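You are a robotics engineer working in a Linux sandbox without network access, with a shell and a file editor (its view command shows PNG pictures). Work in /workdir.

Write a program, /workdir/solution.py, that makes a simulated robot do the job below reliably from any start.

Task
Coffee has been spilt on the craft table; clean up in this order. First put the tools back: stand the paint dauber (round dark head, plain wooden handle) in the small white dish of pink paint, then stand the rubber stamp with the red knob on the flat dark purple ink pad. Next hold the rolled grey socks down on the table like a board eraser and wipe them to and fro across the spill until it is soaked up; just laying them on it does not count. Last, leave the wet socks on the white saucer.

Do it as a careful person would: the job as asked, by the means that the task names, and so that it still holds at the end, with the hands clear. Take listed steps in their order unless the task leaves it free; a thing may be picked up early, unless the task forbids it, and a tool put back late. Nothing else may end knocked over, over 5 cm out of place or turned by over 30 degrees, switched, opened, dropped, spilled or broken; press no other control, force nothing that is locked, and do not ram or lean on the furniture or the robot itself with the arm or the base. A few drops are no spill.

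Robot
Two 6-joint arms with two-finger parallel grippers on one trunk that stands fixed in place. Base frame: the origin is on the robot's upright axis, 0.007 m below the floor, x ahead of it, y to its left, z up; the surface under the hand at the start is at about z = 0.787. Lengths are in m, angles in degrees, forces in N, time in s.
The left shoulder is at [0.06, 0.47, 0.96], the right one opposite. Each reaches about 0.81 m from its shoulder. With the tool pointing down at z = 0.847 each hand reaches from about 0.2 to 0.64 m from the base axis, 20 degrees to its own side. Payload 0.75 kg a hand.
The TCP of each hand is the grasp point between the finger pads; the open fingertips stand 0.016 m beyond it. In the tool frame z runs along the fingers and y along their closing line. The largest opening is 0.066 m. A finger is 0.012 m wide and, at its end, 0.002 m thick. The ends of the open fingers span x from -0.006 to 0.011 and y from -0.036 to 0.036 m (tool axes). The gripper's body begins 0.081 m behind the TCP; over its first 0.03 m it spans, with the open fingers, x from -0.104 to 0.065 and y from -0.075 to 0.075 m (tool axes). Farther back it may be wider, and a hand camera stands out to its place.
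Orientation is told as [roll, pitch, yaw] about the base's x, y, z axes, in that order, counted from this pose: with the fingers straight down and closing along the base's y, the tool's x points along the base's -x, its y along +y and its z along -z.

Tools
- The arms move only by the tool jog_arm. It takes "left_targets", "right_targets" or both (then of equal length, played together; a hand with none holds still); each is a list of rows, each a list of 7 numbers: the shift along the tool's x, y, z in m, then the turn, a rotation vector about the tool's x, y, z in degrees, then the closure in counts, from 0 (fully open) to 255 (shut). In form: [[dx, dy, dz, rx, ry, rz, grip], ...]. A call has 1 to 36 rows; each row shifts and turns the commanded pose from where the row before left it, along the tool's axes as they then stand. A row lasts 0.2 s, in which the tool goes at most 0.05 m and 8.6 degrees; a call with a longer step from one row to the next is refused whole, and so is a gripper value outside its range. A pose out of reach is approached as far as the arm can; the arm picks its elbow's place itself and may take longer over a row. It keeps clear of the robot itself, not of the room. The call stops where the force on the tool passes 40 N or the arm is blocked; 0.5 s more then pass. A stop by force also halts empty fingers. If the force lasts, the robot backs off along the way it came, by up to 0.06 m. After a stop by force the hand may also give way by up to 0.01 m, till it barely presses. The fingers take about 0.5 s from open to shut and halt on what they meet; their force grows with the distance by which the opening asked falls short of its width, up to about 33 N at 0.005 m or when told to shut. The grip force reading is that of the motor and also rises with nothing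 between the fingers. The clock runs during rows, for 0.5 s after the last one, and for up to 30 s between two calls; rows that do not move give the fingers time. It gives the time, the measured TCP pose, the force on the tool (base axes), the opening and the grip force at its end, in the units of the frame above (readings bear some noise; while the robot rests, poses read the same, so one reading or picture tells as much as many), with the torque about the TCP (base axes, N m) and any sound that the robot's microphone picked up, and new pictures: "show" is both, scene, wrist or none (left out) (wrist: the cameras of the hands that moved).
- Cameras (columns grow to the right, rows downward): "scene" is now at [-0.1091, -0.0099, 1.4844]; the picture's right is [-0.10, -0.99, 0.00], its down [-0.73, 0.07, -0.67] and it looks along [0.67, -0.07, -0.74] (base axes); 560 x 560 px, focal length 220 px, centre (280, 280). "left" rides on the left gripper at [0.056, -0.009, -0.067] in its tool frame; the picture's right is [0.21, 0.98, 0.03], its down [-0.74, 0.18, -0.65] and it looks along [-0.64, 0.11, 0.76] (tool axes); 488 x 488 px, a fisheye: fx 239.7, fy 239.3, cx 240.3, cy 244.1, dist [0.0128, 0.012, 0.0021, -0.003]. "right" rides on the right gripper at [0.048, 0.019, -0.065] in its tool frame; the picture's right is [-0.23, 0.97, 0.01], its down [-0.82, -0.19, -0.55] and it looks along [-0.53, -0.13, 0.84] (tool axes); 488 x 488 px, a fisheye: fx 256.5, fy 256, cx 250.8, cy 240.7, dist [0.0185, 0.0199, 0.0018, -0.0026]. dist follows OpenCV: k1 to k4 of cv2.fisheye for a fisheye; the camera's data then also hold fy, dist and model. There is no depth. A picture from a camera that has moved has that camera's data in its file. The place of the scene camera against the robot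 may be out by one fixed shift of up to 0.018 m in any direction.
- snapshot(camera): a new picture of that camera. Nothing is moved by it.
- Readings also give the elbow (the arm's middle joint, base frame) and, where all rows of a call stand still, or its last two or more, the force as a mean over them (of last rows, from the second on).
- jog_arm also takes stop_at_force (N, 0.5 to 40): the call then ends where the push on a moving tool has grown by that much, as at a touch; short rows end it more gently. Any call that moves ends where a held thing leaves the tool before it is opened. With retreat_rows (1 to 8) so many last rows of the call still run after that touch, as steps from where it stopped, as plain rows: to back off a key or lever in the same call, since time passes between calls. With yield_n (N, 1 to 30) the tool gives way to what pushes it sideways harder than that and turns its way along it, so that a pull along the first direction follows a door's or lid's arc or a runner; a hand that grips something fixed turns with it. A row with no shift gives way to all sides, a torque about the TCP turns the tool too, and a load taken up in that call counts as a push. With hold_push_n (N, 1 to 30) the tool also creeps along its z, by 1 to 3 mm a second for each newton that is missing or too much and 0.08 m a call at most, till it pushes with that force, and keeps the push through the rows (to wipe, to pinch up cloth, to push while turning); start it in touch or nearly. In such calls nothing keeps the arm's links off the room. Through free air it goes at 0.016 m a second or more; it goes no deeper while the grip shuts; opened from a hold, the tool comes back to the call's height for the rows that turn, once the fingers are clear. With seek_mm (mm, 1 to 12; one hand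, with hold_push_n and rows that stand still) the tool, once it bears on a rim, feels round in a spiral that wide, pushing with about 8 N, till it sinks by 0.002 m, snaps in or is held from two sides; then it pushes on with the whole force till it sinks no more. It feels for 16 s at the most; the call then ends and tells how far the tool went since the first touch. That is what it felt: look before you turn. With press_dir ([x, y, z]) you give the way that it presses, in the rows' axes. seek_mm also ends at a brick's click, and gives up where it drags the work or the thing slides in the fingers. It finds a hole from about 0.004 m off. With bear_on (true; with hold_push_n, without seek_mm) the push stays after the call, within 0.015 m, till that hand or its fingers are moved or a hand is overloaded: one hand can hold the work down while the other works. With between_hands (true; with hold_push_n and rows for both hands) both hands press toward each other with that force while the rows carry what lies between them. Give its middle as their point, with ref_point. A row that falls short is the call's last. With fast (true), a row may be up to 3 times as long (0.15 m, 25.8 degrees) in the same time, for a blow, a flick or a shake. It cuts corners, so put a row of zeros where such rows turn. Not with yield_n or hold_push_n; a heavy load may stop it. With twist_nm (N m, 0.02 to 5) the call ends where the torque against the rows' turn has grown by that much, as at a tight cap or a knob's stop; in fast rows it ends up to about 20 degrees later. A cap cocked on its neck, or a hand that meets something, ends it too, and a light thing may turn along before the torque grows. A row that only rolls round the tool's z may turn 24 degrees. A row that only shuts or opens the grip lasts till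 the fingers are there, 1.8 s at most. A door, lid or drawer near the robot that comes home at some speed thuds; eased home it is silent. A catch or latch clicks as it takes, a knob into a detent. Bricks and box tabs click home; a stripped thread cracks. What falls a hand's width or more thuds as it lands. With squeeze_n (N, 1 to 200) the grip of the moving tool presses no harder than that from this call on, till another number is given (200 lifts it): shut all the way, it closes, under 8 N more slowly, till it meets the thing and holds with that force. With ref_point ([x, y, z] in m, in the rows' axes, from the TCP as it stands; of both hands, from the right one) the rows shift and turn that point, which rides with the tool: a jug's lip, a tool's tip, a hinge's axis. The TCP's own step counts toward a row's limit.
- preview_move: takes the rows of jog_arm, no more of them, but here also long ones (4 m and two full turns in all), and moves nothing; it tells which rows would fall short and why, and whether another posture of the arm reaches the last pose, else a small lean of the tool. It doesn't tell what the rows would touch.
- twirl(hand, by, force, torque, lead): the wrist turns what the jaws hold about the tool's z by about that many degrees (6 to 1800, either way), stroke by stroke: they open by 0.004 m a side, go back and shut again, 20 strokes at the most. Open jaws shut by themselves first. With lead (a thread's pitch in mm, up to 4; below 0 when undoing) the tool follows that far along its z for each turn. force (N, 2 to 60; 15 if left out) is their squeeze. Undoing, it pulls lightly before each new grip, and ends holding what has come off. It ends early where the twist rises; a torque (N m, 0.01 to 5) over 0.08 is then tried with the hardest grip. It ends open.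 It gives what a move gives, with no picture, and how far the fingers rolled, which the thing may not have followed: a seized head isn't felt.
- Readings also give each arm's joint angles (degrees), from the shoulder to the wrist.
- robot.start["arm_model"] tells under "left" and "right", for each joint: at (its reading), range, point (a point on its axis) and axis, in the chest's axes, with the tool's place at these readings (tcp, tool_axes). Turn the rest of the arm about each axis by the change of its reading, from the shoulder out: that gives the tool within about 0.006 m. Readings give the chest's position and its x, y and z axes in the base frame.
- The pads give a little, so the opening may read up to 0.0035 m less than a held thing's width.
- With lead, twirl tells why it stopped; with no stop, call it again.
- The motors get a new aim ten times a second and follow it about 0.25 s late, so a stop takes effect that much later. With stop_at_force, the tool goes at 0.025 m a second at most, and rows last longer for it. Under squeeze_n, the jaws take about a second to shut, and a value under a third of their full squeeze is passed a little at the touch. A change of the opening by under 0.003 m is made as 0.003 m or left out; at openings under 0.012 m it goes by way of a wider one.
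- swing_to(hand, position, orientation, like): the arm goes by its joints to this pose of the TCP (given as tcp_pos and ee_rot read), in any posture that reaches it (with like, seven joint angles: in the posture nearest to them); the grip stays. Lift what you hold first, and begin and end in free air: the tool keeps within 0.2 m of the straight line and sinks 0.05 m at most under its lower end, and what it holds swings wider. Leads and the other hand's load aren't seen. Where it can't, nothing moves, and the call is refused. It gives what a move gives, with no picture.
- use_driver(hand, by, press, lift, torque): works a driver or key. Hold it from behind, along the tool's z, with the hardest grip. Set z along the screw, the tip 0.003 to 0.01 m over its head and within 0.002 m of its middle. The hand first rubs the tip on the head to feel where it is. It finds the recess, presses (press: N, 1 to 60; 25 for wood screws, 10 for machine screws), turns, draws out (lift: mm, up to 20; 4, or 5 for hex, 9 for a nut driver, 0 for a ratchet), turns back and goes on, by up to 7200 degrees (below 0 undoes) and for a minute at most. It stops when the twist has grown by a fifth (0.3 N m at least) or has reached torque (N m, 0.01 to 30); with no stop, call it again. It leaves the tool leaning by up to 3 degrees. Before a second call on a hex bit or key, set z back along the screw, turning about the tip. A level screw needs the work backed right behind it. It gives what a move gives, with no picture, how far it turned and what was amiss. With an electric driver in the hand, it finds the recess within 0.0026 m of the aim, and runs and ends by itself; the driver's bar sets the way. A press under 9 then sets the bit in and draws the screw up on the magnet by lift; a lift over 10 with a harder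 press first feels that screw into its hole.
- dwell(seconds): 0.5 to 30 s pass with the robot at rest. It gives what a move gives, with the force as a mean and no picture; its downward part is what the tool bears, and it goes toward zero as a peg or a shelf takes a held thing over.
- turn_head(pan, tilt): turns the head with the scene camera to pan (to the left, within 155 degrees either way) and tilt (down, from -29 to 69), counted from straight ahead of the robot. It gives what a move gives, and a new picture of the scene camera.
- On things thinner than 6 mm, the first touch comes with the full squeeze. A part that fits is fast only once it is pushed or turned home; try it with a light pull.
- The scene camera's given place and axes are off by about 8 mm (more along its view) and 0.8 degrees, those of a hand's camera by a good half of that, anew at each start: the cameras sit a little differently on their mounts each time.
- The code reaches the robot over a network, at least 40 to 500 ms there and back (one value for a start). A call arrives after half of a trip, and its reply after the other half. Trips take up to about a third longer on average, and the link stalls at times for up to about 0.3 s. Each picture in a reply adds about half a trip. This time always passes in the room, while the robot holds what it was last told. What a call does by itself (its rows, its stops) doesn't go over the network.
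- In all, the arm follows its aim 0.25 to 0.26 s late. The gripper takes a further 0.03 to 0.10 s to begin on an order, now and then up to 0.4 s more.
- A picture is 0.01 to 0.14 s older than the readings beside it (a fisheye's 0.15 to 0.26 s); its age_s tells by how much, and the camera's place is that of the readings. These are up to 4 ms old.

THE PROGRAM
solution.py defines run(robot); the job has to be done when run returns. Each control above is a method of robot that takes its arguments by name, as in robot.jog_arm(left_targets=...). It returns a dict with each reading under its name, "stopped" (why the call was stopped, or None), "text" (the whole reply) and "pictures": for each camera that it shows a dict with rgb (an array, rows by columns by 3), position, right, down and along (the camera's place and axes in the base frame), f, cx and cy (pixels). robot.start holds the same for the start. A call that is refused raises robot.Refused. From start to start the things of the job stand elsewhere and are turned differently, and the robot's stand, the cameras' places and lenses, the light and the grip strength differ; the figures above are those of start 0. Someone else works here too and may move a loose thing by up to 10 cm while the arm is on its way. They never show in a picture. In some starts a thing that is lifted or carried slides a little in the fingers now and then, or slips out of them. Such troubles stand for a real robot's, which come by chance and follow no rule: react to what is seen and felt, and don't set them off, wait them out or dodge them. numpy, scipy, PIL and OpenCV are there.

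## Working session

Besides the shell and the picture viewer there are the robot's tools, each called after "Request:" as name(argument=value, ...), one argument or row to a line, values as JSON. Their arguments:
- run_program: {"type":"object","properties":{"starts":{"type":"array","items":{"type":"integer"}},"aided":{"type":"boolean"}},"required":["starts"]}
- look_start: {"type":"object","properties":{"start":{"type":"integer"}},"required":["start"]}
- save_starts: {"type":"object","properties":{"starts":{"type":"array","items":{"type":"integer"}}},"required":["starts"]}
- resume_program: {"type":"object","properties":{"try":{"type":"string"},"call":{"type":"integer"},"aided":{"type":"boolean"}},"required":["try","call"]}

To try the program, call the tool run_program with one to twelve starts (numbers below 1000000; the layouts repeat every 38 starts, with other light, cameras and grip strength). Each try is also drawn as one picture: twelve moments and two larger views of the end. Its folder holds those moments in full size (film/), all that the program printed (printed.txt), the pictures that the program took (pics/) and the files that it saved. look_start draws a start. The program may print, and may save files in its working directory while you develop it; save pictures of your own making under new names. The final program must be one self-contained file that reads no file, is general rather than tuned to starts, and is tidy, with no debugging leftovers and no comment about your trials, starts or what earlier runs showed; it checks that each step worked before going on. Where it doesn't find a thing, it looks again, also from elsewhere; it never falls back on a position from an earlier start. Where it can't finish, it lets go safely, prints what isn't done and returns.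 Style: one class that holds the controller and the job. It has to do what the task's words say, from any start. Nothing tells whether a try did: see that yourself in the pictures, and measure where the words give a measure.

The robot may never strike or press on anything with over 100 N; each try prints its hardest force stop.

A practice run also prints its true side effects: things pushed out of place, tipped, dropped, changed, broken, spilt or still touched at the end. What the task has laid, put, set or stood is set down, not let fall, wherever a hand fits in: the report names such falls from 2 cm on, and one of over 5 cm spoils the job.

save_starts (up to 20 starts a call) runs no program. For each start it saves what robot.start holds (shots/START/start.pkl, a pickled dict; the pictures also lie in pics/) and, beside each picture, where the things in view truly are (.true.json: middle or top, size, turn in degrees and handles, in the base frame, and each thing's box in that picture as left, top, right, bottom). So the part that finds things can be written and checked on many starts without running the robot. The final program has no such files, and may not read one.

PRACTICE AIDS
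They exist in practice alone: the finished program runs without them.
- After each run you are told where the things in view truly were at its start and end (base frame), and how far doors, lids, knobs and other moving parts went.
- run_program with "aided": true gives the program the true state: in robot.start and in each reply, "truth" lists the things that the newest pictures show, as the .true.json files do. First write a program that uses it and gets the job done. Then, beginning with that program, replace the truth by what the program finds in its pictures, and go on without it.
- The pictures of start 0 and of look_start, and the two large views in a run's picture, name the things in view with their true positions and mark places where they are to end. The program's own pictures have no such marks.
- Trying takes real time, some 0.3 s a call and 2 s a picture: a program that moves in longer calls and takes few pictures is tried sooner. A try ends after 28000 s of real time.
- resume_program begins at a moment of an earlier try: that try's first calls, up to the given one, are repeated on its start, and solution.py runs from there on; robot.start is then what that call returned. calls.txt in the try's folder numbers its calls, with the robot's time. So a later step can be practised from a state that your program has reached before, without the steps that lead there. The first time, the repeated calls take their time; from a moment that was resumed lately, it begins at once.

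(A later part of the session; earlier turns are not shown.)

```bash
cd /workdir && cat src/a_shapes.py src/b_vision.py
```

```text
"""Clean the craft table: put the dauber and the stamp back, wipe up the coffee, leave the socks on the saucer.

The scene camera maps the table. Every grasp and every set-down is then steered by the hand's own camera,
which fits the outline of a simple solid model to the thing's colour. What no single arm can carry all the
way is set down on a free spot and taken up again by the other arm.
"""
from contextlib import suppress
from itertools import product
from types import SimpleNamespace

import cv2
import numpy as np
from scipy import ndimage
from scipy.optimize import least_squares
from scipy.spatial.transform import Rotation

UP = np.array([0.0, 0.0, 1.0])
ROUGH_TABLE_Z = 0.78
ZONE_LOW, ZONE_HIGH = np.array([0.18, -0.85]), np.array([0.76, 0.6])
WORK_MIDDLE, WORK_HALF_SIZE = np.array([0.42, -0.12]), np.array([0.26, 0.48])
CELL = 0.005
CELLS = np.stack(np.meshgrid(*(np.arange(a, b, CELL) for a, b in zip(ZONE_LOW, ZONE_HIGH)), indexing="ij"), -1)


# ---------------------------------------------------------------- small geometry

def turn(order, angles):
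    """Rotation matrices from Euler angles in degrees, for any leading shape."""
    angles = np.asarray(angles, float)
    lead = angles.shape if len(order) == 1 else angles.shape[:-1]
    return Rotation.from_euler(order, angles.reshape(-1, len(order)), degrees=True).as_matrix().reshape(*lead, 3, 3)


def spin(vector):
    return Rotation.from_rotvec(vector).as_matrix()


def spin_of(matrix):
    return Rotation.from_matrix(matrix).as_rotvec()


def length(vectors):
    return np.linalg.norm(vectors, axis=-1)


def unit(vectors):
    return vectors / np.maximum(length(vectors), 1e-9)[..., None]


def bearing(vectors):
    return np.degrees(np.arctan2(vectors[..., 1], vectors[..., 0]))


def wrap(angle, period=360):
    return (angle + period / 2) % period - period / 2


def at_height(xy, z):
    xy = np.asarray(xy, float)[..., :2]
    return np.concatenate([xy, np.broadcast_to(z, xy.shape[:-1])[..., None]], -1)


def ramp(value, zero, one):
    return np.clip((value - zero) / (one - zero), 0, 1)


def lookup(grid, points):
    """Values of a flat or a spatial map of the table at the given points."""
    index = (points[..., :grid.ndim] - at_height(ZONE_LOW, ROUGH_TABLE_Z)[:grid.ndim]) / CELL
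    return ndimage.map_coordinates(grid.astype(np.float32), np.moveaxis(index, -1, 0), order=1, mode="nearest")


# ---------------------------------------------------------------- the things, as convex parts standing on z = 0

def lathe(*profile, sides=20):
    """Corners of a solid of revolution from (radius, height) pairs in mm."""
    angles = np.arange(sides) * 2 * np.pi / sides
    return np.array([(r * np.cos(a), r * np.sin(a), z) for r, z in profile for a in angles]) / 1000


def block(half_x, half_y, bottom, top):
    return np.array([(x, y, z) for x in (-half_x, half_x) for y in (-half_y, half_y) for z in (bottom, top)]) / 1000


def pillow(centre, half_sizes, power):
    ball = lathe(*((np.cos(a), np.sin(a)) for a in np.linspace(-1.35, 1.35, 8)), sides=16)
    ball /= (np.abs(ball) ** power).sum(1, keepdims=True) ** (1 / power)
    return (ball * half_sizes + centre) / 1000


def shape(colour, coloured, others=(), masking=(), window=None, is_round=True, size_spread=0.02, lean_spread=1.5, **facts):
    """`coloured` parts show the colour, `masking` parts hide some of it, and it is seen through the `window`."""
    corners = np.vstack(coloured)
    centre = (corners.min(0) + corners.max(0)) / 2
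    return SimpleNamespace(colour=colour, coloured=coloured, masking=masking, window=window, is_round=is_round,
                           body=[*coloured, *masking, *others], centre=centre, size_spread=size_spread, lean_spread=lean_spread,
                           extent=length(corners - centre).max(), **facts)


SHAPES = {
    "dauber": shape("black", [lathe((20, 21), (20, 25.5), (18, 28))],
                    masking=[lathe((8, 28), (8, 85)), lathe((18, 0), (18.5, 21))],
                    lean_spread=4, grip_height=0.06, grip_width=(0.006, 0.024), most_tilt=65, carry_gap=0.022, home="dish",
                    flanks=[((18.5, 2), (18.5, 19)), ((8, 36), (8, 57)), ((8, 61), (8, 82))],
                    rims=[(18, 0, -1), (19.5, 21, 0), (19, 27.5, 1), (7.5, 85, 1)],
                    bands={"dark": [(19.5, 24.5, 0)], "tan": [(18, 15, 0), (7, 50, 0), (7, 64, 0), (7, 78, 0)]}),
    "stamp": shape("red", [lathe((6, 42), (13.5, 56), (11, 68.5), (1, 72)), lathe((7.2, 23), (6, 43))],
                   others=[lathe((31, 0), (31, 23))],
                   lean_spread=4, grip_height=0.052, grip_width=(0.006, 0.032), most_tilt=65, carry_gap=0.022, home="pad",
                   flanks=[((7, 29), (6, 41)), ((7, 44), (13, 55)), ((13.3, 57), (11.3, 67))], rims=[(11, 69, 1)],
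                   bands={"red": [(5, 36, 0), (9, 50, 0), (11, 58, 0), (9, 65, 0)]}),
    "socks": shape("grey", [pillow((-19, 0, 28), (20, 30, 21), 3.5), pillow((1, 0, 23), (39.7, 27.7, 19.5), 3)],
                   is_round=False, size_spread=0.03,
                   lean_spread=0.3, grip_height=0.035, grip_width=(0.015, 0.062), most_tilt=35, carry_gap=0.035, home="saucer"),
    "dish": shape("pink", [lathe((36.5, 15), (30, 17))], others=[lathe((34, 0), (42, 25))], window=lathe((41, 26)),
                  seat=0.006, leeway=0.018),
    "pad": shape("purple", [block(45, 30, 14, 15)], others=[block(50, 35, 0, 14)], is_round=False,
                 seat=0.015, leeway=0.018),
    "saucer": shape("white", [lathe((73, 17), (73, 20), (40, 3), sides=32)], size_spread=0.06,
                    seat=0.008, leeway=0.03),
}
TOOLS = ("dauber", "stamp")
ERRANDS = (*TOOLS, "socks")

# ---------------------------------------------------------------- cameras

FISHEYE_RIM = 1.09
FAIR_MATCH, GOOD_MATCH, SURE_MATCH, CLEAN_MATCH = 0.58, 0.7, 0.77, 0.9
SLACKS = np.linspace(-1, 1, 9)
OPEN_HALF = 0.033
# Corners of the +y finger, y counted from its pad: the two of its tip and the far ends of the edges that leave them.
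FINGER = np.array([[-2.5, 0, 16], [7.4, 1.4, 16], [-19.9, 4.2, -40], [16.8, 16.4, -25]]) / 1000
FINGER_ROOT = np.array([[-6, 0, -5], [13, 0, -10], [-26, 5, -60], [22, 3, -60], [25, 30, -60], [0, 34, -60]]) / 1000


def white_balance(rgb):
    """Channel gains that make the large pale surfaces of a picture neutral."""
    pixels = cv2.blur(rgb, (5, 5))[::3, ::3].reshape(-1, 3).astype(float)
    tints = np.log(pixels[(pixels.min(1) > 70) & (pixels.max(1) < 245)])
    tints -= tints.mean(1, keepdims=True)
    cast = np.zeros(3)
    for width in (0.2, 0.12, 0.08):
        pale = tints[np.abs(tints - cast).max(1) < width]
        if len(pale) > 50:
            cast = np.median(pale, 0)
    return np.exp(-cast)


def camera_of(picture):
    axes = np.array([picture["right"], picture["down"], picture["along"]], float).T
    return SimpleNamespace(rgb=np.ascontiguousarray(picture["rgb"], np.uint8), eye=np.array(picture["position"], float),
                           axes=spin(spin_of(axes)), centre=np.array([picture["cx"], picture["cy"]]),
                           focal=np.array([picture["f"], picture.get("fy", picture["f"])]),
                           lens=np.array(picture["dist"]) if picture.get("model") == "fisheye" else None)


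def lens_stretch(view, angle):
    return np.polyval([*view.lens[::-1], 1], np.minimum(angle, 1.3) ** 2)


def project(view, points):
    local = (points - view.eye) @ view.axes
    if view.lens is None:
        flat = local[..., :2] / np.maximum(local[..., 2:], 0.01)
    else:
        angle = np.arctan2(length(local[..., :2]), local[..., 2])
        flat = unit(local[..., :2]) * (angle * lens_stretch(view, angle))[..., None]
    return flat * view.focal + view.centre


def pixel_rays(view):
    flat = (np.moveaxis(np.indices(view.rgb.shape[:2])[::-1], 0, -1) - view.centre) / view.focal
    if view.lens is None:
        return unit(at_height(flat, 1.0)) @ view.axes.T
    angle = radius = length(flat)
    for _ in range(5):
        angle = radius / lens_stretch(view, angle)
    return at_height(unit(flat) * np.sin(angle)[..., None], np.cos(angle)) @ view.axes.T


def meet_level(view, rays, z):
    return view.eye + rays * ((z - view.eye[2]) / np.minimum(rays[..., 2:], -0.02))


def in_zone(points):
    return ((points[..., :2] > ZONE_LOW) & (points[..., :2] < ZONE_HIGH)).all(-1)


def sample(image, pixels):
    return ndimage.map_coordinates(image.astype(np.float32), [pixels[..., 1], pixels[..., 0]], order=1)


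def mount_error(picture, tcp, tool):
    """Where a hand camera truly sits against its stated place (tool axes), from the edges of its open fingers."""
    view = camera_of(picture)
    view.eye, view.axes = tool.T @ (view.eye - tcp), tool.T @ view.axes
    brightness = cv2.GaussianBlur(view.rgb, (0, 0), 1).max(2) / 100
    edges = ((FINGER[0], FINGER[2], (0, -1, 0), 16), (FINGER[1], FINGER[3], (0.7, 0.7, 0), 16),
             (FINGER[0], FINGER[1] * (1, 0, 1), (0, -1, 0), 4))
    points = np.vstack([np.linspace(a, b, 2 * n + 1)[1::2] for a, b, _, n in edges]) + (0, OPEN_HALF, 0)
    outward = np.vstack([[normal] * n for _, _, normal, n in edges])
    points, outward = (np.vstack([v, v * (1, -1, 1)]) for v in (points, outward))
    best = np.zeros(3)
    for count, step, width in ((9, 0.002, 0.0016), (3, 0.001, 0.001), (3, 0.0004, 0.0006)):
        trials = best + step * (np.indices([2 * count + 1] * 3).reshape(3, -1).T - count)
        outside, inside = (sample(brightness, project(view, points + side * outward - trials[:, None]))
                           for side in (width, -width))
        contrast = np.tanh(outside - inside).mean(1)
        best = trials[contrast.argmax()]
    return best, contrast.max()


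def make_view(picture, gain, eye_shift):
    """A picture with its rays and its colours; brightness is counted in units of the table's."""
    view = camera_of(picture)
    view.eye = view.eye + eye_shift
    view.rays = pixel_rays(view)
    view.hidden = (view.rays @ view.axes[:, 2] < np.cos(FISHEYE_RIM)) & (view.lens is not None)
    rgb = cv2.GaussianBlur(view.rgb.astype(np.float32), (0, 0), 0.4 if view.lens is None else 0.9)
    hue, sat, value = cv2.split(cv2.cvtColor((rgb * gain / 255).astype(np.float32), cv2.COLOR_RGB2HSV))
    view.hue, view.sat = wrap(hue), sat * ramp(rgb.min(2), 252, 235)
    wood = (view.hue > 22) & (view.hue < 50) & (view.sat > 0.25) & (view.sat < 0.56) & (value > 0.2)
    wood &= in_zone(meet_level(view, view.rays, ROUGH_TABLE_Z))
    view.wood_hue, view.wood_sat, level = 34, 0.43, 0.7
    if wood.sum() > 200:
        view.wood_hue, view.wood_sat, level = np.median(view.hue[wood]), np.median(view.sat[wood]), np.percentile(value[wood], 60)
    view.value, view.glare = value / level, ramp(rgb.max(2), 235, 247)
    view.masks = colour_masks(view)
    view.bare = np.minimum(view.masks["wood"] + view.masks["coffee"], 1)
    return view


def colour_masks(view, pixels=..., slack=0):
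    """How much each pixel has each colour, from 0 to 1; a slack from -1 to 1 narrows or widens the things' colours."""
    hue, sat, value = view.hue[pixels], view.sat[pixels], view.value[pixels]
    glaring_wood = view.glare[pixels] * ramp(hue, 17, 23) * ramp(hue, 90, 80) * ramp(sat, 0.13, 0.18) * ramp(sat, 0.6, 0.5)
    brown, pale = ramp(hue, 2, 7) * ramp(hue, 52, 46), ramp(sat, 0.28, 0.17) * (1 - glaring_wood)
    wood = brown * ramp(hue, 17, 23) * ramp(np.abs(sat - view.wood_sat), 0.16, 0.1) * ramp(value, 0.35, 0.45)
    darkness = value * (1 + sat) - 0.1 * slack
    if view.lens is None:
        black = ramp(darkness, 0.92, 0.62)
    else:
        black = ramp(darkness, 0.72, 0.52) * ramp(value * (sat - 0.25), 0.06, 0.02)
    return {
        "black": black,
        "red": ramp(hue - 7 * slack, 13, 9) * ramp(hue, -19, -14) * ramp(sat, 0.4, 0.52) * ramp(value, 0.08, 0.16),
        "pink": ramp(hue - 6 * slack, -2, -10) * ramp(hue, -65, -55) * ramp(sat, 0.22, 0.38) * ramp(value, 0.3, 0.45),
        "purple": ramp(hue, -60, -75) * ramp(hue, -122, -114) * ramp(sat + 0.08 * slack, 0.3, 0.42) * ramp(value, 0.08, 0.16),
        "grey": pale * ramp(value, 0.1, 0.2) * ramp(value - 0.33 * np.minimum(slack, 0.4), 1.05, 0.95),
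        "white": pale * ramp(value + 0.25 * slack, 0.7, 0.9),
        "dark": ramp(value * (0.6 + sat), 0.55, 0.4),
        "tan": ramp(hue, -50, -40) * ramp(hue, 80, 68) * ramp(sat, 0.13, 0.21) * ramp(sat, 0.8, 0.72) * ramp(value, 0.3, 0.42),
        "coffee": brown * ramp(sat - view.wood_sat + 0.006 * (view.wood_hue - hue), 0.1, 0.18) * ramp(value, 0.2, 0.3),
        "wood": np.maximum(wood, glaring_wood),
    }


# ---------------------------------------------------------------- finding things

def outline(eye, part):
    """The outline of a convex part on a plane at unit distance from the eye, and that plane's axes."""
    ahead = unit(part.mean(0) - eye)
    frame = np.linalg.svd(ahead[None])[2][[1, 2, 0]]
    frame[2] = ahead
    flat = flatten(unit(part - eye), frame)
    return flat[cv2.convexHull(flat.astype(np.float32), returnPoints=False)[:, 0]], frame


def flatten(rays, frame):
    local = rays @ frame.T
    return local[:, :2] / np.maximum(local[:, 2:], 0.05)


def angle_outside(eye, part, rays):
    """By how much each ray misses a convex part; negative where it hits."""
    corners, frame = outline(eye, part)
    normals = unit((np.roll(corners, -1, 0) - corners)[:, ::-1] * (1, -1))
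    return (flatten(rays, frame) @ normals.T - (normals * corners).sum(1)).max(1)


def silhouette(view, parts, grow=0):
    """The pixels that convex parts (base frame) cover, widened by `grow` pixels."""
    image = np.zeros(view.hidden.shape, np.uint8)
    for part in parts:
        corners, frame = outline(view.eye, part)
        border = np.linspace(corners, np.roll(corners, -1, 0), 8, endpoint=False, axis=1).reshape(-1, 2)
        pixels = project(view, view.eye + at_height(border, 1.0) @ frame)
        cv2.fillPoly(image, [np.round(pixels).astype(np.int32)], 1)
    return cv2.dilate(image, cv2.getStructuringElement(cv2.MORPH_ELLIPSE, (2 * grow + 1,) * 2)) > 0


def thing_at(name, foot, axes, size=1.0, match=0.0, in_view=0.0):
    return SimpleNamespace(name=name, foot=np.array(foot, float), axes=axes, size=size, match=match, in_view=in_view)


def lean_of(thing):
    return np.degrees(np.arccos(np.clip(thing.axes[2, 2], -1, 1)))


def has_fallen(thing):
    return lean_of(thing) > 25


def stands_on(thing, level):
    """Whether a thing is upright on the table at this height, or on something flat that lies there."""
    return lean_of(thing) < 17 and -0.025 < thing.foot[2] - level < 0.04


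def point_of(thing, local):
    return thing.foot + np.asarray(local) @ thing.axes.T


def body_of(thing):
    return [point_of(thing, part * thing.size) for part in SHAPES[thing.name].body]


def colour_gap(form, eye, rays):
    """Angle from each ray to the visible coloured region of a shape, all in the shape's own frame."""
    gap = np.min([angle_outside(eye, part, rays) for part in form.coloured], 0)
    for part in form.masking:
        if (part[:, 2].mean() - form.centre[2]) * (eye[2] - form.centre[2]) > 0:
            gap = np.maximum(gap, -angle_outside(eye, part, rays))
    if form.window is not None:
        gap = np.maximum(gap, angle_outside(eye, form.window, rays))
    return gap


def fit(view, guess, stages=(0.2, 0.07, 0.02)):
    """Move a guessed thing until its outline matches its colour in the view; `match` is their overlap, from 0 to 1."""
    form = SHAPES[guess.name]
    lean_spread = 8 if has_fallen(guess) else form.lean_spread
    height_spread, *turn_spread = (0.0005, 0.3, 0.3, 60) if view.lens is None else (0.012, lean_spread, lean_spread, 7)
    start = point_of(guess, form.centre)
    pixel = 1 / view.focal[0]
    spread = np.array([0.1, 0.1, height_spread, *np.radians(turn_spread), form.size_spread, 0.5 * pixel])

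    def unpack(x):
        x = x * spread
        return start + x[:3], spin([x[3], x[4], 0]) @ spin(x[5] * UP) @ guess.axes, np.exp(x[6]), x[7]

    def gaps(x, rays):
        centre, axes, size, swell = unpack(x)
        return colour_gap(form, (view.eye - centre) @ axes / size + form.centre, rays @ axes) - swell

    def surroundings(x, count):
        """Some of the rays about the thing, with its colour taken as widely as suits the outline best."""
        towards = unpack(x)[0] - view.eye
        radius = np.arctan(form.extent / length(towards))
        rows, columns = np.nonzero(view.rays @ unit(towards) > np.cos(1.5 * radius + 2 * pixel))
        keep = np.random.default_rng(0).permutation(len(rows))[:count]
        index = rows[keep], columns[keep]
        rays, clear = view.rays[index], ~view.hidden[index]
        gap, shades = gaps(x, rays), colour_masks(view, index, SLACKS[:, None])[form.colour]
        inside, seen = gap < 0, (shades > 0.5) & (gap < 0.3 * radius + pixel)
        overlaps = (inside & seen & clear).sum(1) / np.maximum(((inside | seen) & clear).sum(1), 0.25 * inside.sum() + 1)
        best = np.argmax(overlaps - 0.02 * np.abs(SLACKS))
        return SimpleNamespace(rays=rays, clear=clear, gap=gap, radius=radius, seen=shades[best], match=overlaps[best],
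                               in_view=(inside & clear).sum() / max(inside.sum(), 1))

    x = np.zeros(len(spread))
    for softness in stages:
        patch = surroundings(x, int(150 / softness))
        soft = max(softness * patch.radius, 0.6 * pixel)
        near = patch.clear & (np.abs(patch.gap) < 3 * soft)
        if near.sum() < 12:
            return thing_at(guess.name, guess.foot, guess.axes)
        rays, seen, weight = patch.rays[near], patch.seen[near], 25 / np.sqrt(near.sum())
        x = least_squares(lambda x: np.r_[weight * (0.5 - 0.5 * np.tanh(gaps(x, rays) / soft) - seen), x], x,
                          x_scale="jac", ftol=2e-3, max_nfev=12).x
    centre, axes, size, _ = unpack(x)
    patch = surroundings(x, 4000)
    return thing_at(guess.name, centre - axes @ form.centre * size, axes, size, patch.match, patch.in_view)


def from_above(view, image, z):
    """An image laid onto the table's grid at height z; zero where the camera does not see."""
    return sample(image * ~view.hidden, project(view, at_height(CELLS, z)))


def likely_places(view, form, level, allowed):
    """Places at height `level` with a patch of about this shape's colour and size, the likeliest first."""
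    patches = from_above(view, view.masks[form.colour], level + form.centre[2])
    width = 0.55 * form.extent / CELL
    response = ndimage.gaussian_filter(patches, width) - ndimage.gaussian_filter(patches, 1.8 * width)
    peaks = allowed & (response > 0.04) & (response == ndimage.maximum_filter(response, int(3 * width)))
    response *= 0.05 + ndimage.gaussian_filter(from_above(view, view.bare, level), 3 * width) ** 2
    return list(at_height(CELLS[peaks], level)[np.argsort(-response[peaks])[:12 if view.lens is None else 6]])


def bare_around(view, thing):
    """How much of the ring around a thing is bare or wet table."""
    form = SHAPES[thing.name]
    centre = point_of(thing, form.centre)
    off_centre = length(view.rays - unit(centre - view.eye)) * length(centre - view.eye) / form.extent
    ring = (off_centre > 1.2) & (off_centre < 1.9) & ~view.hidden
    return view.bare[ring].mean() if ring.any() else 0.0


def merit(view, thing):
    """Of look-alikes, the one that fits best, stands free and is in easy reach is most likely the job's."""
    remoteness = ramp(length((thing.foot[:2] - WORK_MIDDLE) / WORK_HALF_SIZE), 0.8, 1.6)
    return thing.match + 0.3 * bare_around(view, thing) + 0.2 * thing.in_view - 0.3 * remoteness


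def find(view, name, level, allowed, expected=None):
    """The best match for a thing that rests at height `level` on one of the allowed cells, or None."""
    form = SHAPES[name]
    turns = [expected.axes] if expected else turn("z", [0] if form.is_round else range(0, 360, 45))
    guesses = [[thing_at(name, place, axes) for axes in turns] for place in likely_places(view, form, level, allowed)]
    found = [fit(view, expected)] if expected else []
    for group in guesses:
        rough = sorted((fit(view, guess, stages=(0.2,)) for guess in group), key=lambda thing: -thing.match)
        found += [fit(view, thing) for thing in rough[:3] if thing.match > 0.5]
    return max((thing for thing in found if thing.match > FAIR_MATCH), key=lambda thing: merit(view, thing), default=None)


def edge_colours(view):
    """A picture's colours on a scale on which a shadow's edge counts little."""
    colours = np.log(cv2.GaussianBlur(view.rgb.astype(np.float32), (0, 0), 1) + 15)
    return colours - 0.85 * colours.mean(2, keepdims=True)


def flank_curves(eye, flanks, feet, axes):
    """Points along both sides of a round tool, for each foot and axis; a flank joins two (radius, height) pairs in mm."""
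    radii, heights = np.array([np.linspace(*flank, 5).T for flank in flanks]).swapaxes(0, 1)[..., None] / 1000
    aside = unit(np.cross(axes, eye - feet))
    return np.hstack([feet + heights * axes + side * radii * aside for side in (1, -1)])


def rim_curves(eye, rims, feet, axes):
    """Points on the near arcs of rims (radius, height, facing), or on the far arc of an end that faces the eye."""
    radii, heights, facing = np.array(rims).T[..., None, None] / 1000
    aside = unit(np.cross(axes, eye - feet))
    faces_eye = facing * (((eye - feet) * axes).sum(-1, keepdims=True) - heights) > 0
    arc = np.linspace(-1, 1, 5)[:, None] + np.pi * faces_eye
    return feet + heights * axes + radii * (np.cos(arc) * np.cross(aside, axes) + np.sin(arc) * aside)


def edge_match(view, colours, form, feet, axes, width):
    """From 0 to 1 for each foot and axis: how well a tool's outline lies on edges and its bands have their colours."""
    def index(pixels):
        return tuple(np.clip(np.round(pixels).astype(int), 0, len(colours) - 1).T[::-1])

    pose = feet[:, None, None], axes[:, None, None]
    pixels = project(view, np.hstack([flank_curves(view.eye, form.flanks, *pose), rim_curves(view.eye, form.rims, *pose)]))
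    across = width * unit(np.gradient(pixels, axis=2))[..., ::-1] * (1, -1)
    one, other = index(pixels + across), index(pixels - across)
    clear, change = ~(view.hidden[one] | view.hidden[other]), length(colours[one] - colours[other])
    match = np.where(clear, change ** 2 / (change ** 2 + 0.035 ** 2), 0.55).mean((0, 1))
    for colour, bands in form.bands.items():
        on_band = index(project(view, rim_curves(view.eye, bands, *pose)))
        match *= 0.4 + 0.6 * np.where(view.hidden[on_band], 0.7, view.masks[colour][on_band]).mean((0, 1))
    return match * ramp(np.abs((unit(feet - view.eye) * axes).sum(-1)), 1.15, 0.9), clear.mean((0, 1))


def trace_fallen(view, name, guess, spread):
    """Fit a fallen tool to the edges in a view by evolving trials about a guess: its centre, its lean and its yaw."""
    form, colours, random = SHAPES[name], edge_colours(view), np.random.default_rng(0)
    trials = guess + spread * random.uniform(-1, 1, (12000, 5))
    for blur in np.geomspace(0.005, 0.0004, 16):
        frames = turn("yz", trials[:, 3:])
        feet = trials[:, :3] - frames @ form.centre
        width = 1.6 + 0.6 * blur * view.focal[0] / length(guess[:3] - view.eye)
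        match, in_view = edge_match(view, colours, form, feet, frames[..., 2], width)
        match -= ramp(trials[:, 3], 105, 200) + 0.05 * ramp(trials[:, 3], 92, 70)
        order = np.argsort(100 * (trials[:, 2] - guess[2]) ** 2 - match)
        base, one, other = trials[order[random.integers(0, 50, (3, 1000))]]
        trials = base + random.uniform(0, 1, (1000, 1)) ** 2 * (one - other)
        trials += blur * random.normal(size=trials.shape) * (0.4, 0.4, 0.3, 700, 700)
    best = order[0]
    return thing_at(name, feet[best], frames[best], 1.0, match[best], in_view[best])


def find_any_way_up(view, name, level, allowed, expected=None):
    """As `find`, in a hand's view, but a tool that is not as expected is also tried lying and propped up."""
    if expected and has_fallen(expected):
        still_lying = refit(view, expected)
        return still_lying if still_lying.match > SURE_MATCH else find_any_way_up(view, name, level, allowed)
    standing = find(view, name, level, allowed, expected)
    standing = standing if standing and stands_on(standing, level) else None
    if name not in TOOLS or standing and standing.match > (GOOD_MATCH if expected else 0.83):
        return standing
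    places = likely_places(view, SHAPES[name], level + 0.027 - SHAPES[name].centre[2], allowed)
    found = [trace_fallen(view, name, np.r_[place[:2], level + 0.022, 80, 0], (0.025, 0.025, 0.008, 28, 180)) for place in places]
    found = [thing for thing in found if has_fallen(thing)] + ([standing] if standing else [])
    return max((thing for thing in found if thing.match > SURE_MATCH), key=lambda thing: thing.match, default=None)


def refit(view, thing):
    if has_fallen(thing):
        guess = np.r_[point_of(thing, SHAPES[thing.name].centre), lean_of(thing), bearing(thing.axes[:, 2])]
        return trace_fallen(view, thing.name, guess, (0.015, 0.015, 0.01, 10, 15))
    return fit(view, thing)


def hide_behind(view, front, name, grow):
    """Blank out where `front` may cover the named thing, but not where that thing's colour shows all the same."""
    view.hidden |= silhouette(view, body_of(front), grow) & (view.masks[SHAPES[name].colour] < 0.5)


def hide_before_table(view):
    """Blank out what shows between the robot and the table's front edge."""
    lit_wood = from_above(view, view.masks["wood"] * (view.value > 0.7), ROUGH_TABLE_Z)
    top = ndimage.binary_opening(lit_wood > 0.5, iterations=2)
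    if top.any():
        behind_edge = np.maximum.accumulate(footprint(CELLS[top]))
        view.hidden |= lookup(behind_edge, meet_level(view, view.rays, ROUGH_TABLE_Z)) < 0.5


def around(point, radius):
    return length(CELLS - point[:2]) < radius


def footprint(part):
    """The cells of the table under a convex part."""
    cells = np.zeros(CELLS.shape[:2], np.uint8)
    corners = np.round((part[:, :2] - ZONE_LOW) / CELL).astype(np.int32)[:, ::-1].copy()
    return cv2.fillConvexPoly(cells, cv2.convexHull(corners), 1) > 0


def distance_from(cells):
    return ndimage.distance_transform_edt(~cells) * CELL if cells.any() else np.ones(cells.shape)


def largest_patch(cells):
    labels, count = ndimage.label(cells)
    return labels == 1 + np.bincount(labels.ravel())[1:].argmax() if count else cells
```

```bash
cd /workdir && cat src/c_arms.py
```

```text
# ---------------------------------------------------------------- the arms
# A pose is (x, y, z, heading, tilt): the TCP, and the way and the angle by which the fingertips lean from straight down.

SIDES = {"right": -1, "left": 1}
SHOULDERS = {hand: np.array([0.06, 0.47 * side, 0.96]) for hand, side in SIDES.items()}
UPPER_ARM, FOREARM, HAND = 0.3059, 0.3, 0.1997
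PLANNED_STRETCH, LONGEST_STRETCH = 0.582, 0.596
STAND_EDGE, STAND_TOP = 0.185, 0.835
DOWN = np.diag([-1.0, 1.0, -1.0])
RISE = np.array([0.0, 0.0, 1.0, 0.0, 0.0])
PINCH, TIP_PINCH = np.array([0.0015, 0.0, -0.006]), np.array([0.002, 0.0, 0.005])
LEAST_TILT, MOST_TILT, MOST_WRIST_BEND, SELF_RIGHTING = -52, 65, 122, 12
# Waist, shoulder and elbow, in degrees: how far each trails its command when it moves, and how far it sags.
FRICTION, SAG = np.array([0.08, 1.1, 0.42]), np.array([0.0, 0.7, 0.2])
NARROW_PLAY = 0.012
NEVER = 1000.0
CLIMB = 0.01
LANE_PITCH, WIPE_STRIDE = 0.04, 0.016
# Aiming this far under the table presses with about 8 N and pushes the hand outward by the second figure.
WIPE_PRESS, WIPE_SPLAY = 0.007, 0.005


def other_hand(hand):
    return "left" if hand == "right" else "right"


def nearer_hand(place):
    return "left" if place[1] > 0 else "right"


def tool_axes(pose):
    return turn("yz", np.stack([-pose[..., 4], pose[..., 3]], -1)) @ DOWN


def wrist_of(hand, pose):
    return pose[..., :3] - HAND * tool_axes(pose)[..., 2] - SHOULDERS[hand]


def arm_angles(hand, pose):
    """Waist, shoulder (from upright) and elbow (from straight), in degrees."""
    wrist = wrist_of(hand, pose)
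    stretch = np.clip(length(wrist), 0.1, LONGEST_STRETCH)
    elbow = np.arccos((stretch ** 2 - UPPER_ARM ** 2 - FOREARM ** 2) / (2 * UPPER_ARM * FOREARM))
    shoulder = np.arctan2(length(wrist[..., :2]), wrist[..., 2])
    shoulder = shoulder - np.arctan2(FOREARM * np.sin(elbow), UPPER_ARM + FOREARM * np.cos(elbow))
    return np.stack([bearing(wrist), np.degrees(shoulder), np.degrees(elbow)], -1)


def forearm_axes(angles):
    return turn("ZY", np.stack([angles[..., 0], angles[..., 1] + angles[..., 2]], -1))


def with_lead(hand, pose, lead):
    """The TCP and the tool's axes when waist, shoulder and elbow are turned further by `lead`."""
    angles = arm_angles(hand, pose)
    forearm = forearm_axes(angles + lead)
    tool = forearm @ forearm_axes(angles).T @ tool_axes(pose)
    upper_arm = turn("ZY", (angles + lead)[:2])
    return SHOULDERS[hand] + UPPER_ARM * upper_arm[:, 2] + FOREARM * forearm[:, 2] + HAND * tool[:, 2], tool


def glide(hand, start, end, shares, bulge=0.0):
    """Poses at the given shares of the way from start to end, which goes round the shoulder."""
    ends = []
    for pose in (start, end):
        wrist = wrist_of(hand, pose)
        ends.append(np.array([bearing(wrist), length(wrist[:2]), *pose[2:]]))
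    poses = ends[0] + shares[:, None] * (ends[1] - ends[0])
    radius = poses[:, 1] + bulge * np.sin(np.pi * shares)
    wrists = SHOULDERS[hand] + radius[:, None] * turn("z", poses[:, 0])[..., 0]
    poses[:, :2] = (wrists + HAND * tool_axes(poses)[..., 2])[:, :2]
    return poses


def eased(hand, start, end, stride, bulge=0.0):
    """One pose a row from start to end, at `stride` metres a row on average, setting off and arriving gently."""
    way = length(np.diff(glide(hand, start, end, np.linspace(0, 1, 12), bulge)[:, :3], axis=0)).sum()
    rows = int(max(way / stride, np.abs(end[3:] - start[3:]).max() / 5)) + 2
    return glide(hand, start, end, 0.5 - 0.5 * np.cos(np.linspace(0, np.pi, rows + 1)[1:]), bulge)


def grip_poses(name, feet, headings, tilts):
    """The poses that hold a thing standing at `feet`; the three arguments broadcast."""
    poses = np.stack(np.broadcast_arrays(*np.moveaxis(feet, -1, 0), headings, tilts), -1).astype(float)
    poses[..., :3] += SHAPES[name].grip_height * UP - tool_axes(poses) @ PINCH
    return poses


def handle_pinch(tilt):
    """A thin round handle squirts off the fingertips' edge, so it goes through their middle or else well clear of them."""
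    at_tips = (FINGER[0, 2] - PINCH[2]) * np.tan(np.radians(tilt))
    return PINCH + (0.002 - at_tips if at_tips < 0.009 else max(0.015 - at_tips, 0), 0, 0)


def grip_on(thing, heading, tilt):
    """The pose that takes hold of a thing as it stands or lies; a heading nearly along a lying tool is made exact."""
    height, pinch = SHAPES[thing.name].grip_height, handle_pinch(tilt) if thing.name == "dauber" else PINCH
    if has_fallen(thing):
        askew = wrap(bearing(thing.axes[:, 2]) - heading, 180)
        heading, height, pinch = heading + askew * (abs(askew) < 20), height + 0.003, TIP_PINCH
    pose = np.r_[point_of(thing, height * UP), heading, tilt]
    pose[:3] -= tool_axes(pose) @ pinch
    return pose


def upright_tilt(thing, tool):
    """The hand's tilt at which a thing that is gripped with these tool axes stands upright, and its lean if that is too much."""
    up = thing.axes[:, 2] @ tool
    wanted = np.degrees(np.arctan2(-up[0], -up[2]))
    tilt = np.clip(wanted, LEAST_TILT, MOST_TILT)
    return tilt, max(abs(wanted - tilt), np.degrees(abs(up[1])) - 8)


def drawn_back(poses, rise):
    """Poses higher by `rise` and a little back along the fingers, from where the hand's camera sees the work."""
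    poses = poses + rise * RISE
    poses[..., :2] -= 0.8 * rise * tool_axes(poses)[..., :2, 2]
    return poses


def lookout(hand, place, beyond=-0.02):
    """A pose high over the table from which the hand's camera looks down on a place, the steeper the more `beyond` it."""
    outward = place[:2] - SHOULDERS[hand][:2]
    reach = np.clip(length(outward) + beyond, 0.25, 0.57)
    return np.r_[SHOULDERS[hand][:2] + reach * unit(outward), ROUGH_TABLE_Z + 0.16, bearing(outward), 8]


def hand_points(poses, opening):
    """Points on the two fingers, the camera and the gripper's body, eight for each."""
    finger = np.linspace([[-3, 2, 16], [8, 3, 16]], [[-24, 8, -55], [20, 32, -55]], 4).reshape(-1, 3) / 1000
    finger += (0, opening / 2, 0)
    camera = block(18, 32, -95, -55) + (0.055, 0, 0)
    body = np.array([(x, side * y, -81) for x, y in ((-104, 30), (-40, 75), (0, 75), (40, 75)) for side in (1, -1)]) / 1000
    local = np.array([finger, finger * (1, -1, 1), camera, body])
    return poses[..., None, None, :3] + np.einsum("...ij,gpj->...gpi", tool_axes(poses), local)


def arm_parts(hand, elbow, tcp, tool):
    """Convex parts that enclose an arm."""
    joints = [SHOULDERS[hand] - 0.1 * UP, SHOULDERS[hand], np.array(elbow), tcp - HAND * tool[:, 2]]
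    ball = lathe((15, -32), (35, 0), (15, 32), sides=10)
    gripper = [np.vstack([block(10, 38, 0, 16), block(32, 75, -140, -60)]), block(88, 28, -150, -65) - (0.016, 0, 0)]
    return [np.vstack([a + ball, b + ball]) for a, b in zip(joints, joints[1:])] + [tcp + part @ tool.T for part in gripper]


def wrist_bend(hand, poses):
    """The fingers' direction in the forearm's axes; the wrist locks up where its first part comes near zero."""
    return np.einsum("...ji,...j->...i", forearm_axes(arm_angles(hand, poses)), tool_axes(poses)[..., 2])


def within_wrist_range(hand, pose):
    """The pose, with less tilt if the wrist cannot bend back that far."""
    while wrist_bend(hand, pose)[2] < np.cos(np.radians(MOST_WRIST_BEND)) and abs(pose[4]) > 1:
        pose = pose * (1, 1, 1, 1, 0.98)
    return pose


def strain(hand, poses):
    """How awkward poses are for an arm; NEVER where it cannot take them."""
    wrist, fingers = wrist_of(hand, poses), wrist_bend(hand, poses)
    stretch, twist = length(wrist), np.abs(poses[..., 3] - bearing(wrist))
    unfit = (stretch > PLANNED_STRETCH) | (stretch < 0.17) | (fingers[..., 0] < 0.15) | (fingers[..., 2] < -0.5) | (twist > 140)
    return NEVER * unfit + ramp(stretch, 0.54, PLANNED_STRETCH) ** 2 + ramp(fingers[..., 0], 0.35, 0.15) + (twist / 150) ** 2


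def grip_costs(hand, poses, room, shift, opening=2 * OPEN_HALF):
    """What it costs to come down to poses with the hand open: the arm's strain and nearness to other things."""
    stages = np.array([poses, drawn_back(poses, 0.03)])
    clearance = lookup(room, hand_points(stages, opening) - shift).min((0, -1))
    crowding = (2 * ramp(clearance, 0.03, 0) ** 2 + 10 * ramp(clearance, 0.006, 0)).sum(-1)
    tilt = poses[..., 4]
    leaning = 0.5 * ((tilt - 15) / 25) ** 2 + 3 * ramp(tilt, 40, 55)
    return strain(hand, poses) + crowding + leaning


def edge_risk(places):
    """From 0 to 1: how near places are to the table's front edge, over which a dropped thing may roll."""
    return ramp(places[..., 0], STAND_EDGE + 0.24, STAND_EDGE + 0.1)


def wiping_lanes(wet, pivot):
    """A line over wet points in steps of one row: to and fro along arcs about the pivot, from the inside out."""
    radii, angles = length(wet - pivot), bearing(wet - pivot)
    spread = max(np.ptp(radii) / 2 - 0.012, 0)
    line = []
    for radius in (radii.min() + radii.max()) / 2 + np.linspace(-spread, spread, int(np.ceil(2 * spread / LANE_PITCH)) + 1):
        covered = angles[np.abs(radii - radius) <= max(0.03, np.abs(radii - radius).min())]
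        half = max(np.radians(np.ptp(covered)) * radius / 2 + 0.01, 0.04)
        steps = np.linspace(-half, half, int(2 * half / WIPE_STRIDE) + 2)
        arc = pivot + radius * turn("z", (covered.min() + covered.max()) / 2 + np.degrees(steps / radius))[:, :2, 0]
        if line:
            line += list(np.linspace(line[-1], arc[0], int(length(arc[0] - line[-1]) / WIPE_STRIDE) + 2))
        line += [*arc, *arc[::-1]]
    return np.array(line)
```

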